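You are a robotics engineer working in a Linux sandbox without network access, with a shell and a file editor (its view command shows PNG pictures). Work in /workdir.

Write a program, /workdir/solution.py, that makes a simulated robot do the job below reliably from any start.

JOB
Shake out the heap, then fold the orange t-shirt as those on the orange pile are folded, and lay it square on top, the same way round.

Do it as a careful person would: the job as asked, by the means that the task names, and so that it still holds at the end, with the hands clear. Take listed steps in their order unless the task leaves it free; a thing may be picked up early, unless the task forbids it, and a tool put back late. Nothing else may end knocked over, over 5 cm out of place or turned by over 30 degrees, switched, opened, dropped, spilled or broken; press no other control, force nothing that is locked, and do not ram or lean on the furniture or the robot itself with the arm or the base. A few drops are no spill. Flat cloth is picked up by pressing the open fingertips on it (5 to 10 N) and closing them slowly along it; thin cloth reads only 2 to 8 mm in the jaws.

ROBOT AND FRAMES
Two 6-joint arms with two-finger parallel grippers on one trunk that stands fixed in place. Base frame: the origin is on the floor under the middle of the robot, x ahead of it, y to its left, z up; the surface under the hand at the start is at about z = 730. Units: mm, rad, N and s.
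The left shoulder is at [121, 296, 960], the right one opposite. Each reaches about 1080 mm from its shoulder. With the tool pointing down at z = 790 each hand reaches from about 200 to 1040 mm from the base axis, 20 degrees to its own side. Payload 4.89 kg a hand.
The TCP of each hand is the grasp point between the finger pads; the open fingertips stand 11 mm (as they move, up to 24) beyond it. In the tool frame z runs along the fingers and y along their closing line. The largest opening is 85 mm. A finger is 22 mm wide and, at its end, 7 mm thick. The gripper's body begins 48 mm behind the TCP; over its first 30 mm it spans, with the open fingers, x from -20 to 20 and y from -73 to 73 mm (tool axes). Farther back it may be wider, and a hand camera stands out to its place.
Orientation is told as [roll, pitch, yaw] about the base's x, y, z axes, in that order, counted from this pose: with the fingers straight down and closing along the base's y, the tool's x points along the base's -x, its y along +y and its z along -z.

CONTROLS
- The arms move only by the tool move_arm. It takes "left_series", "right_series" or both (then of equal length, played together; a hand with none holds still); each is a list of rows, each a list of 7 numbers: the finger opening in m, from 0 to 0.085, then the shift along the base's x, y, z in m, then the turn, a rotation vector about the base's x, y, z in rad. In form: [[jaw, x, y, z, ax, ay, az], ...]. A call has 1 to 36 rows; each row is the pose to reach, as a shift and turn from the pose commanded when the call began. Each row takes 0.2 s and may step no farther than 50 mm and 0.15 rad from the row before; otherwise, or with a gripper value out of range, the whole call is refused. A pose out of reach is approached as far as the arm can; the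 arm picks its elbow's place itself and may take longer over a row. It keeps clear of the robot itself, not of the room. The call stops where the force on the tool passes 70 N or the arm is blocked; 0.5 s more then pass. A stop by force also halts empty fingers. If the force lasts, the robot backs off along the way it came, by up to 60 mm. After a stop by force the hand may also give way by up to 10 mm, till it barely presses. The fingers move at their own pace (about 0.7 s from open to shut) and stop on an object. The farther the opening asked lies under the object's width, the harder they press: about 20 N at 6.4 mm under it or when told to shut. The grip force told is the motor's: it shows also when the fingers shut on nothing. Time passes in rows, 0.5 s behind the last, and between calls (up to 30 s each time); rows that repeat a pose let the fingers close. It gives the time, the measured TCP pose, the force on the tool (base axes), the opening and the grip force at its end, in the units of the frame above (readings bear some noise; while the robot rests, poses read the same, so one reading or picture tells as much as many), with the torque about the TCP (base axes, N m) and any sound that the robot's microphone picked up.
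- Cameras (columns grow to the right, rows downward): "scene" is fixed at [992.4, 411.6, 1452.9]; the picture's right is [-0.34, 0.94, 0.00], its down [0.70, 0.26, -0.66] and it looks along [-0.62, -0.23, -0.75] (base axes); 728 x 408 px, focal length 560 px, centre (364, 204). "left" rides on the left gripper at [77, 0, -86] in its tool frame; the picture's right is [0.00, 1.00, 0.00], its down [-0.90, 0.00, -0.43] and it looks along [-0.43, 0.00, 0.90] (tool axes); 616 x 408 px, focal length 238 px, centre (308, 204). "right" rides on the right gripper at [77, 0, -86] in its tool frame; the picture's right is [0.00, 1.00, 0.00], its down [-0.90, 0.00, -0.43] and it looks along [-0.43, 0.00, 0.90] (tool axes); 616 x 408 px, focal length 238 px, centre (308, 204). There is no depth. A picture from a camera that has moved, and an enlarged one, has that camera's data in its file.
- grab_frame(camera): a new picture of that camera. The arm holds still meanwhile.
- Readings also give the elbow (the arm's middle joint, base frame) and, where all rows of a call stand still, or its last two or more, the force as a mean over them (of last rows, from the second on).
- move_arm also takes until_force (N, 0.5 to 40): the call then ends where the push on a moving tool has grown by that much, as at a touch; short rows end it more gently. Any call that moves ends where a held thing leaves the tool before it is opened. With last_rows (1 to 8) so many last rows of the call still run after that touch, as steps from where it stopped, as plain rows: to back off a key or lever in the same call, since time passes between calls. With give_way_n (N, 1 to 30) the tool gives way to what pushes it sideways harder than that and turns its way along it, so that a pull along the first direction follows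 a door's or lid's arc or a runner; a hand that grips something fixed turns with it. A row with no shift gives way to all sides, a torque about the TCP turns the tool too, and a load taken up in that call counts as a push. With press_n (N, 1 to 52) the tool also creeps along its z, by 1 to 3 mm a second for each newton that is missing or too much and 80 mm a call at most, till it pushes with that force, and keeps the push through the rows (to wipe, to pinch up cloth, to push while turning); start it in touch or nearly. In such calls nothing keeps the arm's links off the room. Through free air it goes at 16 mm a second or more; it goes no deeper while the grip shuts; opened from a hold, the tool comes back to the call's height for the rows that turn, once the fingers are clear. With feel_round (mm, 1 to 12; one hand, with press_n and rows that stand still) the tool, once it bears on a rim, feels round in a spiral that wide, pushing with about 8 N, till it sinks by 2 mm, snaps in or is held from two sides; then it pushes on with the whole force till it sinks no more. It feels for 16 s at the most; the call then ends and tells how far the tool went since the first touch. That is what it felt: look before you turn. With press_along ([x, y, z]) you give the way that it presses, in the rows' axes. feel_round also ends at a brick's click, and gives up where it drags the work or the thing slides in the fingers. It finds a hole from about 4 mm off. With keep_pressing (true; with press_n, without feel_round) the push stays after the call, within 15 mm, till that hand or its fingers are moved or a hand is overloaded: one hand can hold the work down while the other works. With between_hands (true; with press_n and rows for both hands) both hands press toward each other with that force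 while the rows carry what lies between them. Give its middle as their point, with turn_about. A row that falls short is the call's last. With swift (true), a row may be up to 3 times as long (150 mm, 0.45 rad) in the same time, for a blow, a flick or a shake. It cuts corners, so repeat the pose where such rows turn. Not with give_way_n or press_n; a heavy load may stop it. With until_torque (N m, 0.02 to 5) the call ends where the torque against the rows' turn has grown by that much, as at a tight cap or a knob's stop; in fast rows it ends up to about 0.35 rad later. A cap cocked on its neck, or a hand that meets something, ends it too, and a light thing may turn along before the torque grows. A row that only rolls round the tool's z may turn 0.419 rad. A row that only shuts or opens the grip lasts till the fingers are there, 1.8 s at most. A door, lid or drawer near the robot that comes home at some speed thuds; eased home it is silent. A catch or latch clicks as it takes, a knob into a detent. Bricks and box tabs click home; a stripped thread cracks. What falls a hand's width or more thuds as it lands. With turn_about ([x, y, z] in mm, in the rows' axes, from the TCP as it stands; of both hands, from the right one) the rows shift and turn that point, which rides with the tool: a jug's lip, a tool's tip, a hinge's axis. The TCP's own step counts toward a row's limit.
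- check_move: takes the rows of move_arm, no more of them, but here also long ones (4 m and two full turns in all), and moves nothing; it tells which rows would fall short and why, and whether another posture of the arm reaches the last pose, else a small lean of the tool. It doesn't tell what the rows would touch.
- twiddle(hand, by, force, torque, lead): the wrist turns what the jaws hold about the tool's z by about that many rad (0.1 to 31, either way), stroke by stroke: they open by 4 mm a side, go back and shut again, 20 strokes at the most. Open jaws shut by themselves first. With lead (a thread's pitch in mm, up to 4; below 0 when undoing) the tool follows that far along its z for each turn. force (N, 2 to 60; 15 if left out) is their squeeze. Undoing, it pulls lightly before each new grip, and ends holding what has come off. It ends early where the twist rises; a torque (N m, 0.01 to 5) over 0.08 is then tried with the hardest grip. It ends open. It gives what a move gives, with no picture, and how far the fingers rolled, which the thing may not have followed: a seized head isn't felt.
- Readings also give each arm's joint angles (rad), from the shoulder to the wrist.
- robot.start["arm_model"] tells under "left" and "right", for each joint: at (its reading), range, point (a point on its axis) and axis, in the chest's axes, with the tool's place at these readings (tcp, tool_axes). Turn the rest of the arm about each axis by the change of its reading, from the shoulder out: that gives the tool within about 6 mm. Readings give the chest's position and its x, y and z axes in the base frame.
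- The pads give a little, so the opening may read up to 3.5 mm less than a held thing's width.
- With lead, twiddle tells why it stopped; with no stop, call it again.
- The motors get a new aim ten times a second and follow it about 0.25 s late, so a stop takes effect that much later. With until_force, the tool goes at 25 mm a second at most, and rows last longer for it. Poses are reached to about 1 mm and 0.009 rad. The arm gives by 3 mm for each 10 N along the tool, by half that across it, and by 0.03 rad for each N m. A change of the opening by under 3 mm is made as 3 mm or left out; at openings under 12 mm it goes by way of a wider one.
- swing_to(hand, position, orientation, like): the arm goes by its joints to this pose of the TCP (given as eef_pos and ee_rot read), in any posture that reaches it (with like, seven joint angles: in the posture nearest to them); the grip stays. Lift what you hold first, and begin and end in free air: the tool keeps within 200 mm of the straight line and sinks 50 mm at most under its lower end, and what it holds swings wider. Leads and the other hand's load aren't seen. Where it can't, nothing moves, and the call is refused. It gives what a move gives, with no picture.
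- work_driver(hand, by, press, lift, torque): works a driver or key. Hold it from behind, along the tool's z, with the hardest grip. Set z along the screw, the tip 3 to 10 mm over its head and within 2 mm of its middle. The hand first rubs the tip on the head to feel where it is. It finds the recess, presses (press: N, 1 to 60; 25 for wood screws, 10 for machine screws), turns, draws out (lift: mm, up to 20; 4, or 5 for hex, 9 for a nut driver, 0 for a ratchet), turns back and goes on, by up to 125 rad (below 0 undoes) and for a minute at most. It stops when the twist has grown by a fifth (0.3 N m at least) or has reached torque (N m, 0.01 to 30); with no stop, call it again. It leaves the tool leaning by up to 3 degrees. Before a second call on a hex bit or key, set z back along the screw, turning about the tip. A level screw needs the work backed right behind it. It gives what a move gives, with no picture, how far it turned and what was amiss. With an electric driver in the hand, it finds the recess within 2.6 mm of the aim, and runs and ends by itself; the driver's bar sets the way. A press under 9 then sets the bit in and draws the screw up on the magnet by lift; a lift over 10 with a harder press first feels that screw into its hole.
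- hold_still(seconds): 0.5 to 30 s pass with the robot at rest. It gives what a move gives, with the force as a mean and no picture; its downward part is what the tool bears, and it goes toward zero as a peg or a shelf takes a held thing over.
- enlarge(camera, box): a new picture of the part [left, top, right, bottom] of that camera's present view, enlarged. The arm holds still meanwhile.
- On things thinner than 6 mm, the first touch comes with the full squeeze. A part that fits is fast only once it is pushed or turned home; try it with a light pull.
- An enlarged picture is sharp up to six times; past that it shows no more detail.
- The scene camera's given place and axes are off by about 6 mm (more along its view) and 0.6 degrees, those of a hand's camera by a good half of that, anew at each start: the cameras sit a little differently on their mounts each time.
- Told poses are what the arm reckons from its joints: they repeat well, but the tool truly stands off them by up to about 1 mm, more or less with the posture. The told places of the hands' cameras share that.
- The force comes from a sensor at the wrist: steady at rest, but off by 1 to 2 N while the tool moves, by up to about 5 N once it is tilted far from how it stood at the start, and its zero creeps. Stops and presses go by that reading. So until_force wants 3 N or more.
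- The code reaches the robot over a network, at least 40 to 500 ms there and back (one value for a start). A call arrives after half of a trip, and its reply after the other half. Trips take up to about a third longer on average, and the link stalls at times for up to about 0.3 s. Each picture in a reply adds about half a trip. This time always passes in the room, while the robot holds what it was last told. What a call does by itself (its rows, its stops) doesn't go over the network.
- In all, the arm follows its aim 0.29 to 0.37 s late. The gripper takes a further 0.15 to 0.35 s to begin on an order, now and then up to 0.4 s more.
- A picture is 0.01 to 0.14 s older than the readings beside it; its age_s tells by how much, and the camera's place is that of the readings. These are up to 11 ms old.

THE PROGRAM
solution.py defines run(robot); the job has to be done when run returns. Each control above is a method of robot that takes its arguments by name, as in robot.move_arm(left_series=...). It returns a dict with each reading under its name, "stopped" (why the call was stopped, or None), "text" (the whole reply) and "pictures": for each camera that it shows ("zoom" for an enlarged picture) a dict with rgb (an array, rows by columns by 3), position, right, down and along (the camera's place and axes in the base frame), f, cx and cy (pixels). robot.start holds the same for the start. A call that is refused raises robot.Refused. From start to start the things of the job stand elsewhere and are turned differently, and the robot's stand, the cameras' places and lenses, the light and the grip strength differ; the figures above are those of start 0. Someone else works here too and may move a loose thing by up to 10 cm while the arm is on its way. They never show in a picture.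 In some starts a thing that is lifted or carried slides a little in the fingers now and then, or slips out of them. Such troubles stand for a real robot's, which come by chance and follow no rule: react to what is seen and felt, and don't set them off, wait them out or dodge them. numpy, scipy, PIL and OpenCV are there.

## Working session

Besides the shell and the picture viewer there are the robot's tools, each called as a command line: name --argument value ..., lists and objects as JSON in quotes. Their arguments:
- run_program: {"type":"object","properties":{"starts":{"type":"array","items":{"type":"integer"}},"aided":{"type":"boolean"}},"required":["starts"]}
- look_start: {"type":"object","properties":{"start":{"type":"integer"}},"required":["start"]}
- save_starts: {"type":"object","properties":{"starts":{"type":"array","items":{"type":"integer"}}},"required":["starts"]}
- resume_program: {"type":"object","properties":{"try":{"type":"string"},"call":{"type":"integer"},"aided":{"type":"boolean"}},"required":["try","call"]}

Start 0 reads:
clock: 0.0
left_eef_pos: [439.2, 456.5, 1028.8]
left_ee_rot: [0.0, -0.002, 0.0]
left_contact_force: [0.0, 0.0, 0.0]
left_ft_torque: [0.0, 0.0, 0.0]
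left_opening: 85.3
left_finger_force: 0.2
left_joint angles: [-0.456, -0.295, 0.0, 2.114, 1.819, 1.571, -0.456]
left_elbow: [-47.9, 359.0, 1367.0]
right_eef_pos: [560.6, -4.2, 1034.4]
right_ee_rot: [0.0, 0.0, 0.0]
right_contact_force: [0.0, 0.0, 0.0]
right_ft_torque: [0.0, 0.0, 0.0]
right_opening: 85.3
right_finger_force: 0.0
right_joint angles: [0.487, 0.368, 0.0, 1.408, 1.777, 1.571, 0.485]
right_elbow: [192.0, -342.0, 1356.2]
chest position: [-0.0, -0.1, 960.0]
chest axes: [[1.0, 0.0, 0.0], [0.0, 1.0, 0.0], [0.0, 0.0, 1.0]]
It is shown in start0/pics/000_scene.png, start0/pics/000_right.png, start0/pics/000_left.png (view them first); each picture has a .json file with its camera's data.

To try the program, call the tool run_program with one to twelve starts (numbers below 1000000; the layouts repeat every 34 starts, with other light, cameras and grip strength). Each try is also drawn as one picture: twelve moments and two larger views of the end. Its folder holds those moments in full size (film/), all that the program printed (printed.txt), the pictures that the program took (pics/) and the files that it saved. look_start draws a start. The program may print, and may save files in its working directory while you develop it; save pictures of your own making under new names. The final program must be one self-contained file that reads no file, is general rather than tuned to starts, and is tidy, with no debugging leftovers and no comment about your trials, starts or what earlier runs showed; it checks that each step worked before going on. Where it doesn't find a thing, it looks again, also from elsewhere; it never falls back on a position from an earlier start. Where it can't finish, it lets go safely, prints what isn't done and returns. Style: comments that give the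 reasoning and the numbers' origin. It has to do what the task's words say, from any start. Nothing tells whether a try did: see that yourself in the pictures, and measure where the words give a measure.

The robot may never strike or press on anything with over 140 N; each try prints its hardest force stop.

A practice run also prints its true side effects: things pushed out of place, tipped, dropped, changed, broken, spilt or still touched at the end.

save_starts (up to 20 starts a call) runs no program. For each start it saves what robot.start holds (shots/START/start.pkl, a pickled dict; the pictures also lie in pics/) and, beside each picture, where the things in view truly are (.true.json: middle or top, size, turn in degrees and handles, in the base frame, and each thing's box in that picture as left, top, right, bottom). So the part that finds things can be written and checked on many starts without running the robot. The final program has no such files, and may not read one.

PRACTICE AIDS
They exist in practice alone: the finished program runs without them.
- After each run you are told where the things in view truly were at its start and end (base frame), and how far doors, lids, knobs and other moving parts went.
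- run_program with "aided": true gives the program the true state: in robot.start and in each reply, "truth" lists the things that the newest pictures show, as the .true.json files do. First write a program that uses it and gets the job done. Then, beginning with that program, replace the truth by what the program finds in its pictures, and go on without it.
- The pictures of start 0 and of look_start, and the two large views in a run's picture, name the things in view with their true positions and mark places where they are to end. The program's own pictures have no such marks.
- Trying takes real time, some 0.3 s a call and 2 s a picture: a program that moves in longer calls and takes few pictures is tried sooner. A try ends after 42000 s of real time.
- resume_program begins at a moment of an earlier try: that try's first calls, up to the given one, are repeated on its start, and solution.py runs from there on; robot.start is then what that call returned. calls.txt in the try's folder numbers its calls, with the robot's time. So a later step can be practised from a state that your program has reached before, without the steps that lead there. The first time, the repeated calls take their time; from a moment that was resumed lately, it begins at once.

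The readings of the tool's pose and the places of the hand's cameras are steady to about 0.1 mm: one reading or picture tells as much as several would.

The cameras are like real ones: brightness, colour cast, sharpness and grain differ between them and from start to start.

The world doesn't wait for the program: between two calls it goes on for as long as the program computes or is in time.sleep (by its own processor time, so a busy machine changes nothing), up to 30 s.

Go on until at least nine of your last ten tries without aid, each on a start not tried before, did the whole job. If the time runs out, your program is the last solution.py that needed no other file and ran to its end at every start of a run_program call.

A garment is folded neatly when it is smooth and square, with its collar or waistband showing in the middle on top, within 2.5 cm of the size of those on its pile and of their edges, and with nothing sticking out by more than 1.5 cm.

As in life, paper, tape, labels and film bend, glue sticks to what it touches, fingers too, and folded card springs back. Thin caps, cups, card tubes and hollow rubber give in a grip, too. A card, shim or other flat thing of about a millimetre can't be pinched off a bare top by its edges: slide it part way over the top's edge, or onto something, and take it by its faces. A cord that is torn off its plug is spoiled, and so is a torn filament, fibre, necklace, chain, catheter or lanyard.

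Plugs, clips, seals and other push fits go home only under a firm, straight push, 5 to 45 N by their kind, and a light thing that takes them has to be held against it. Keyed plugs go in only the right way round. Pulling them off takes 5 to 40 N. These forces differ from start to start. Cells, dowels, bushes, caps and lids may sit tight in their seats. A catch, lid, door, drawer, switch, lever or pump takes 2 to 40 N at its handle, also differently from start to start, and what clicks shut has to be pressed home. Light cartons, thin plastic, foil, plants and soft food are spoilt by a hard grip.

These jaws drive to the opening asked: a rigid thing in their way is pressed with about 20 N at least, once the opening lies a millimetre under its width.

```bash
cd /workdir; ls -laR . | head -50; cat start0/pics/*.json; nproc; free -g; python3 -c "import numpy, scipy, cv2, PIL; print(numpy.__version__, scipy.__version__, cv2.__version__, PIL.__version__)"
```

```text
.:
total 16
drwxr-xr-x  4 agent agent 4096 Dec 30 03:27 .
drwxr-xr-x 22 root  root  4096 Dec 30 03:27 ..
drwxr-xr-x  2 agent agent 4096 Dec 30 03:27 pics
drwxr-xr-x  3 agent agent 4096 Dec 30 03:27 start0

./pics:
total 8
drwxr-xr-x 2 agent agent 4096 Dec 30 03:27 .
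drwxr-xr-x 4 agent agent 4096 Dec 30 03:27 ..

./start0:
total 12
drwxr-xr-x 3 agent agent 4096 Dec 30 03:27 .
drwxr-xr-x 4 agent agent 4096 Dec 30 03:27 ..
drwxr-xr-x 2 agent agent 4096 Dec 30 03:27 pics

./start0/pics:
total 1144
drwxr-xr-x 2 agent agent   4096 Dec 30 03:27 .
drwxr-xr-x 3 agent agent   4096 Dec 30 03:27 ..
-rw-r--r-- 1 agent agent    194 Jan  1  1970 000_left.json
-rw-r--r-- 1 agent agent 286273 Jan  1  1970 000_left.png
-rw-r--r-- 1 agent agent    194 Jan  1  1970 000_right.json
-rw-r--r-- 1 agent agent 385128 Jan  1  1970 000_right.png
-rw-r--r-- 1 agent agent    195 Jan  1  1970 000_scene.json
-rw-r--r-- 1 agent agent 473408 Jan  1  1970 000_scene.png
{"position": [363.1, 456.1, 1114.8], "right": [0.0011, 1.0, -0.0003], "down": [0.9026, -0.0008, 0.4306], "along": [0.4306, -0.0007, -0.9026], "f": 238.1, "cx": 308.0, "cy": 204.0, "age_s": 0.02}{"position": [484.4, -4.8, 1120.4], "right": [0.0009, 1.0, -0.0001], "down": [0.9025, -0.0008, 0.4306], "along": [0.4306, -0.0005, -0.9025], "f": 238.1, "cx": 308.0, "cy": 204.0, "age_s": 0.031}{"position": [992.4, 411.6, 1452.9], "right": [-0.343, 0.9393, 0.0], "down": [0.7023, 0.2565, -0.6641], "along": [-0.6238, -0.2278, -0.7477], "f": 560.5, "cx": 364.0, "cy": 204.0, "age_s": 0.049}2
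               total        used        free      shared  buff/cache   available
Mem:               3           0           3           0           0           3
Swap:              0           0           0
2.3.5 1.16.1 4.12.0 12.3.0
```

View /workdir/start0/pics/000_scene.png

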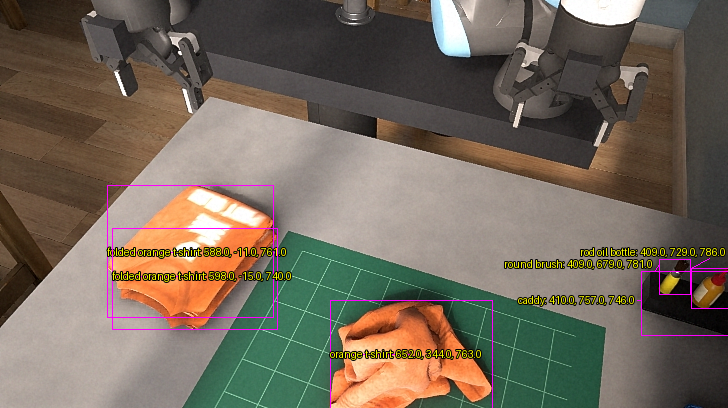

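View /workdir/start0/pics/000_right.png

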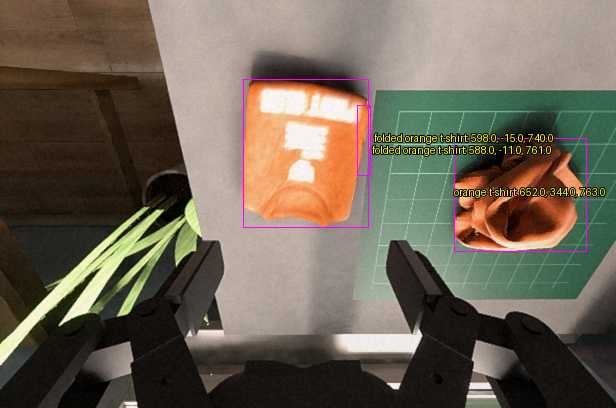

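View /workdir/start0/pics/000_left.png

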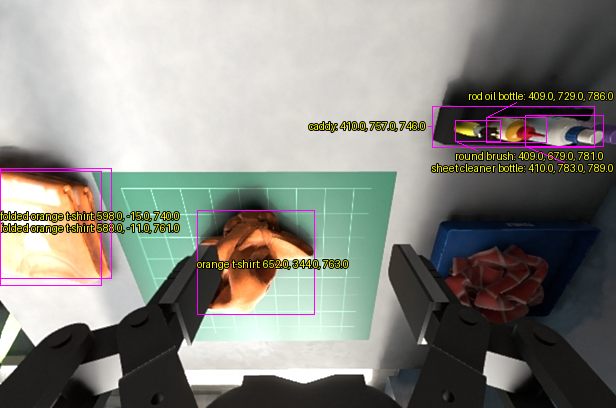

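save_starts --starts '[0,1,2,3,4,5,6,7,8,9,10,11,12,13,14,15,16,17,18,19]'

```text
shots/0: start.pkl, pics/000_scene.true.json, pics/000_right.true.json, pics/000_left.true.json
shots/1: start.pkl, pics/000_scene.true.json, pics/000_right.true.json, pics/000_left.true.json
shots/2: start.pkl, pics/000_scene.true.json, pics/000_right.true.json, pics/000_left.true.json
shots/3: start.pkl, pics/000_scene.true.json, pics/000_right.true.json, pics/000_left.true.json
shots/4: start.pkl, pics/000_scene.true.json, pics/000_right.true.json, pics/000_left.true.json
shots/5: start.pkl, pics/000_scene.true.json, pics/000_right.true.json, pics/000_left.true.json
shots/6: start.pkl, pics/000_scene.true.json, pics/000_right.true.json, pics/000_left.true.json
shots/7: start.pkl, pics/000_scene.true.json, pics/000_right.true.json, pics/000_left.true.json
shots/8: start.pkl, pics/000_scene.true.json, pics/000_right.true.json, pics/000_left.true.json
shots/9: start.pkl, pics/000_scene.true.json, pics/000_right.true.json, pics/000_left.true.json
shots/10: start.pkl, pics/000_scene.true.json, pics/000_right.true.json, pics/000_left.true.json
shots/11: start.pkl, pics/000_scene.true.json, pics/000_right.true.json, pics/000_left.true.json
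shots/12: start.pkl, pics/000_scene.true.json, pics/000_right.true.json, pics/000_left.true.json
shots/13: start.pkl, pics/000_scene.true.json, pics/000_right.true.json, pics/000_left.true.json
shots/14: start.pkl, pics/000_scene.true.json, pics/000_right.true.json, pics/000_left.true.json
shots/15: start.pkl, pics/000_scene.true.json, pics/000_right.true.json, pics/000_left.true.json
shots/16: start.pkl, pics/000_scene.true.json, pics/000_right.true.json, pics/000_left.true.json
shots/17: start.pkl, pics/000_scene.true.json, pics/000_right.true.json, pics/000_left.true.json
shots/18: start.pkl, pics/000_scene.true.json, pics/000_right.true.json, pics/000_left.true.json
shots/19: start.pkl, pics/000_scene.true.json, pics/000_right.true.json, pics/000_left.true.json
```

```bash
cd /workdir; ls shots/0 shots/0/pics; cat shots/0/pics/000_scene.true.json; echo; cat shots/0/pics/000_left.true.json; python3 -c "
import pickle
d=pickle.load(open('shots/0/start.pkl','rb'))
for k,v in d.items():
    if k=='pictures':
        for c,p in v.items(): print(c,{a:(b.shape if a=='rgb' else b) for a,b in p.items()})
    else: print(k,v)
"
```

```text
shots/0:
pics
start.pkl

shots/0/pics:
000_left.json
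000_left.png
000_left.true.json
000_right.json
000_right.png
000_right.true.json
000_scene.json
000_scene.png
000_scene.true.json
{"time_s": 0.0, "things": [{"name": "orange t-shirt", "centre": [652.0, 344.0, 763.0], "corners": [[556.0, 382.0, 732.0], [631.0, 250.0, 739.0], [750.0, 308.0, 747.0], [643.0, 471.0, 747.0]], "top_z": 844.0, "own_corners": [[647.0, 300.0, 731.0], [641.0, 355.0, 732.0], [646.0, 460.0, 731.0], [715.0, 317.0, 733.0]], "lies_open": 0.18, "neck": [649.0, 377.0, 782.0], "box": [330, 300, 492, 408]}, {"name": "folded orange t-shirt", "centre": [588.0, -11.0, 761.0], "size": [189.0, 229.0, 21.0], "yaw": -98.0, "tilt": 0, "foot_top_z": [751.0, 772.0], "box": [107, 185, 273, 317]}, {"name": "folded orange t-shirt", "centre": [598.0, -15.0, 740.0], "size": [189.0, 229.0, 21.0], "yaw": -100.0, "tilt": 0, "foot_top_z": [728.0, 752.0], "box": [112, 228, 277, 329]}, {"name": "round brush", "centre": [409.0, 679.0, 781.0], "size": [16.0, 16.0, 92.0], "yaw": -91.0, "tilt": 0, "foot_top_z": [735.0, 827.0], "box": [659, 259, 690, 294]}, {"name": "rod oil bottle", "centre": [409.0, 729.0, 786.0], "size": [27.0, 27.0, 102.0], "yaw": -91.0, "tilt": 0, "foot_top_z": [735.0, 837.0], "box": [691, 268, 728, 308]}, {"name": "sheet cleaner bottle", "centre": [410.0, 783.0, 789.0], "size": [33.0, 33.0, 108.0], "yaw": -91.0, "tilt": 0, "foot_top_z": [735.0, 843.0]}, {"name": "caddy", "centre": [410.0, 757.0, 746.0], "size": [200.0, 52.0, 32.0], "yaw": -91.0, "tilt": 0, "foot_top_z": [730.0, 762.0], "box": [641, 271, 728, 335]}]}
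{"time_s": 0.0, "things": [{"name": "orange t-shirt", "centre": [652.0, 344.0, 763.0], "corners": [[556.0, 382.0, 732.0], [631.0, 250.0, 739.0], [750.0, 308.0, 747.0], [643.0, 471.0, 747.0]], "top_z": 844.0, "own_corners": [[647.0, 300.0, 731.0], [641.0, 355.0, 732.0], [646.0, 460.0, 731.0], [715.0, 317.0, 733.0]], "lies_open": 0.18, "neck": [649.0, 377.0, 782.0], "box": [197, 210, 314, 314]}, {"name": "folded orange t-shirt", "centre": [588.0, -11.0, 761.0], "size": [189.0, 229.0, 21.0], "yaw": -98.0, "tilt": 0, "foot_top_z": [751.0, 772.0], "box": [0, 171, 101, 285]}, {"name": "folded orange t-shirt", "centre": [598.0, -15.0, 740.0], "size": [189.0, 229.0, 21.0], "yaw": -100.0, "tilt": 0, "foot_top_z": [728.0, 752.0], "box": [0, 168, 111, 278]}, {"name": "round brush", "centre": [409.0, 679.0, 781.0], "size": [16.0, 16.0, 92.0], "yaw": -91.0, "tilt": 0, "foot_top_z": [735.0, 827.0], "box": [455, 120, 500, 141]}, {"name": "rod oil bottle", "centre": [409.0, 729.0, 786.0], "size": [27.0, 27.0, 102.0], "yaw": -91.0, "tilt": 0, "foot_top_z": [735.0, 837.0], "box": [486, 117, 546, 142]}, {"name": "sheet cleaner bottle", "centre": [410.0, 783.0, 789.0], "size": [33.0, 33.0, 108.0], "yaw": -91.0, "tilt": 0, "foot_top_z": [735.0, 843.0], "box": [525, 115, 603, 146]}, {"name": "caddy", "centre": [410.0, 757.0, 746.0], "size": [200.0, 52.0, 32.0], "yaw": -91.0, "tilt": 0, "foot_top_z": [730.0, 762.0], "box": [432, 106, 594, 147]}]}stopped None
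text clock: 0.0
left_eef_pos: [439.2, 456.5, 1028.8]
left_ee_rot: [0.0, -0.002, 0.0]
left_contact_force: [0.0, 0.0, 0.0]
left_ft_torque: [0.0, 0.0, 0.0]
left_opening: 85.3
left_finger_force: 0.2
left_joint angles: [-0.456, -0.295, 0.0, 2.114, 1.819, 1.571, -0.456]
left_elbow: [-47.9, 359.0, 1367.0]
right_eef_pos: [560.6, -4.2, 1034.4]
right_ee_rot: [0.0, 0.0, 0.0]
right_contact_force: [0.0, 0.0, 0.0]
right_ft_torque: [0.0, 0.0, 0.0]
right_opening: 85.3
right_finger_force: 0.0
right_joint angles: [0.487, 0.368, 0.0, 1.408, 1.777, 1.571, 0.485]
right_elbow: [192.0, -342.0, 1356.2]
chest position: [-0.0, -0.1, 960.0]
chest axes: [[1.0, 0.0, 0.0], [0.0, 1.0, 0.0], [0.0, 0.0, 1.0]]
clock 0.0
left_eef_pos [439.2, 456.5, 1028.8]
left_ee_rot [0.0, -0.002, 0.0]
left_contact_force [0.0, 0.0, 0.0]
left_ft_torque [0.0, 0.0, 0.0]
left_opening 85.3
left_finger_force 0.2
left_joint angles [-0.456, -0.295, 0.0, 2.114, 1.819, 1.571, -0.456]
left_elbow [-47.9, 359.0, 1367.0]
right_eef_pos [560.6, -4.2, 1034.4]
right_ee_rot [0.0, 0.0, 0.0]
right_contact_force [0.0, 0.0, 0.0]
right_ft_torque [0.0, 0.0, 0.0]
right_opening 85.3
right_finger_force 0.0
right_joint angles [0.487, 0.368, 0.0, 1.408, 1.777, 1.571, 0.485]
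right_elbow [192.0, -342.0, 1356.2]
chest position [-0.0, -0.1, 960.0]
chest axes [[1.0, 0.0, 0.0], [0.0, 1.0, 0.0], [0.0, 0.0, 1.0]]
scene {'position': array([ 992.4,  411.6, 1452.9]), 'right': array([-0.343 ,  0.9393,  0.    ]), 'down': array([ 0.7023,  0.2565, -0.6641]), 'along': array([-0.6238, -0.2278, -0.7477]), 'f': 560.5, 'cx': 364.0, 'cy': 204.0, 'age_s': 0.049, 'rgb': (408, 728, 3)}
right {'position': array([ 484.4,   -4.8, 1120.4]), 'right': array([ 9.e-04,  1.e+00, -1.e-04]), 'down': array([ 9.025e-01, -8.000e-04,  4.306e-01]), 'along': array([ 4.306e-01, -5.000e-04, -9.025e-01]), 'f': 238.1, 'cx': 308.0, 'cy': 204.0, 'age_s': 0.031, 'rgb': (408, 616, 3)}
left {'position': array([ 363.1,  456.1, 1114.8]), 'right': array([ 1.1e-03,  1.0e+00, -3.0e-04]), 'down': array([ 9.026e-01, -8.000e-04,  4.306e-01]), 'along': array([ 4.306e-01, -7.000e-04, -9.026e-01]), 'f': 238.1, 'cx': 308.0, 'cy': 204.0, 'age_s': 0.02, 'rgb': (408, 616, 3)}
arm_model {'left': {'at': [-0.45553, -0.29548, 0.0, 2.11342, 1.81863, 1.57045, -0.45518], 'range': [[-2.96706, 2.96706], [-1.65806, 1.95477], [0.0, 0.0], [0.03491, 2.86234], [-1.15192, 4.76475], [-2.96706, 2.96706], [-3.05433, 3.05433]], 'point': [[60.0, 420.0, 0.0], [120.7, 296.1, 0.0], [120.7, 296.1, 0.0], [-48.1, 359.2, 406.6], [293.2, 526.5, 310.7], [349.1, 412.4, 310.7], [439.0, 456.4, 210.8]], 'axis': [[0.0, 0.0, -1.0], [-0.44, 0.898, 0.0], [0.0, 0.0, 0.0], [-0.44, 0.898, 0.0], [0.44, -0.898, 0.0], [0.898, 0.44, 0.0008], [-0.0009, 0.0, 1.0]], 'slides': [False, False, False, False, False, False, False], 'tcp': [439.1, 456.4, 68.7], 'tool_axes': [[-1.0, -0.0004, -0.0009], [-0.0004, 1.0, 0.0], [0.0009, 0.0, -1.0]]}, 'right': {'at': [0.48607, 0.36844, 0.0, 1.40813, 1.77727, 1.57115, 0.4859], 'range': [[-2.96706, 2.96706], [-1.65806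, 1.95477], [0.0, 0.0], [0.03491, 2.86234], [-1.15192, 4.76475], [-2.96706, 2.96706], [-3.05433, 3.05433]], 'point': [[60.0, -420.0, 0.0], [-4.5, -298.0, 0.0], [-4.5, -298.0, 0.0], [192.1, -342.3, 396.5], [531.4, -163.0, 316.4], [472.0, -50.7, 316.4], [560.5, -4.0, 216.4]], 'axis': [[0.0, 0.0, 1.0], [-0.4672, 0.8842, 0.0], [0.0, 0.0, 0.0], [-0.4672, 0.8842, 0.0], [0.4672, -0.8842, 0.0], [-0.8842, -0.4672, -0.0007], [0.0008, 0.0, -1.0]], 'slides': [False, False, False, False, False, False, False], 'tcp': [560.7, -4.0, 74.4], 'tool_axes': [[-1.0, -0.0003, -0.0008], [-0.0003, 1.0, 0.0], [0.0008, 0.0, -1.0]]}}
```

save_starts --starts '[20,21,22,23,24,25,26,27,28,29,30,31,32,33]'

```text
shots/20: start.pkl, pics/000_scene.true.json, pics/000_right.true.json, pics/000_left.true.json
shots/21: start.pkl, pics/000_scene.true.json, pics/000_right.true.json, pics/000_left.true.json
shots/22: start.pkl, pics/000_scene.true.json, pics/000_right.true.json, pics/000_left.true.json
shots/23: start.pkl, pics/000_scene.true.json, pics/000_right.true.json, pics/000_left.true.json
shots/24: start.pkl, pics/000_scene.true.json, pics/000_right.true.json, pics/000_left.true.json
shots/25: start.pkl, pics/000_scene.true.json, pics/000_right.true.json, pics/000_left.true.json
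shots/26: start.pkl, pics/000_scene.true.json, pics/000_right.true.json, pics/000_left.true.json
shots/27: start.pkl, pics/000_scene.true.json, pics/000_right.true.json, pics/000_left.true.json
shots/28: start.pkl, pics/000_scene.true.json, pics/000_right.true.json, pics/000_left.true.json
shots/29: start.pkl, pics/000_scene.true.json, pics/000_right.true.json, pics/000_left.true.json
shots/30: start.pkl, pics/000_scene.true.json, pics/000_right.true.json, pics/000_left.true.json
shots/31: start.pkl, pics/000_scene.true.json, pics/000_right.true.json, pics/000_left.true.json
shots/32: start.pkl, pics/000_scene.true.json, pics/000_right.true.json, pics/000_left.true.json
shots/33: start.pkl, pics/000_scene.true.json, pics/000_right.true.json, pics/000_left.true.json
```

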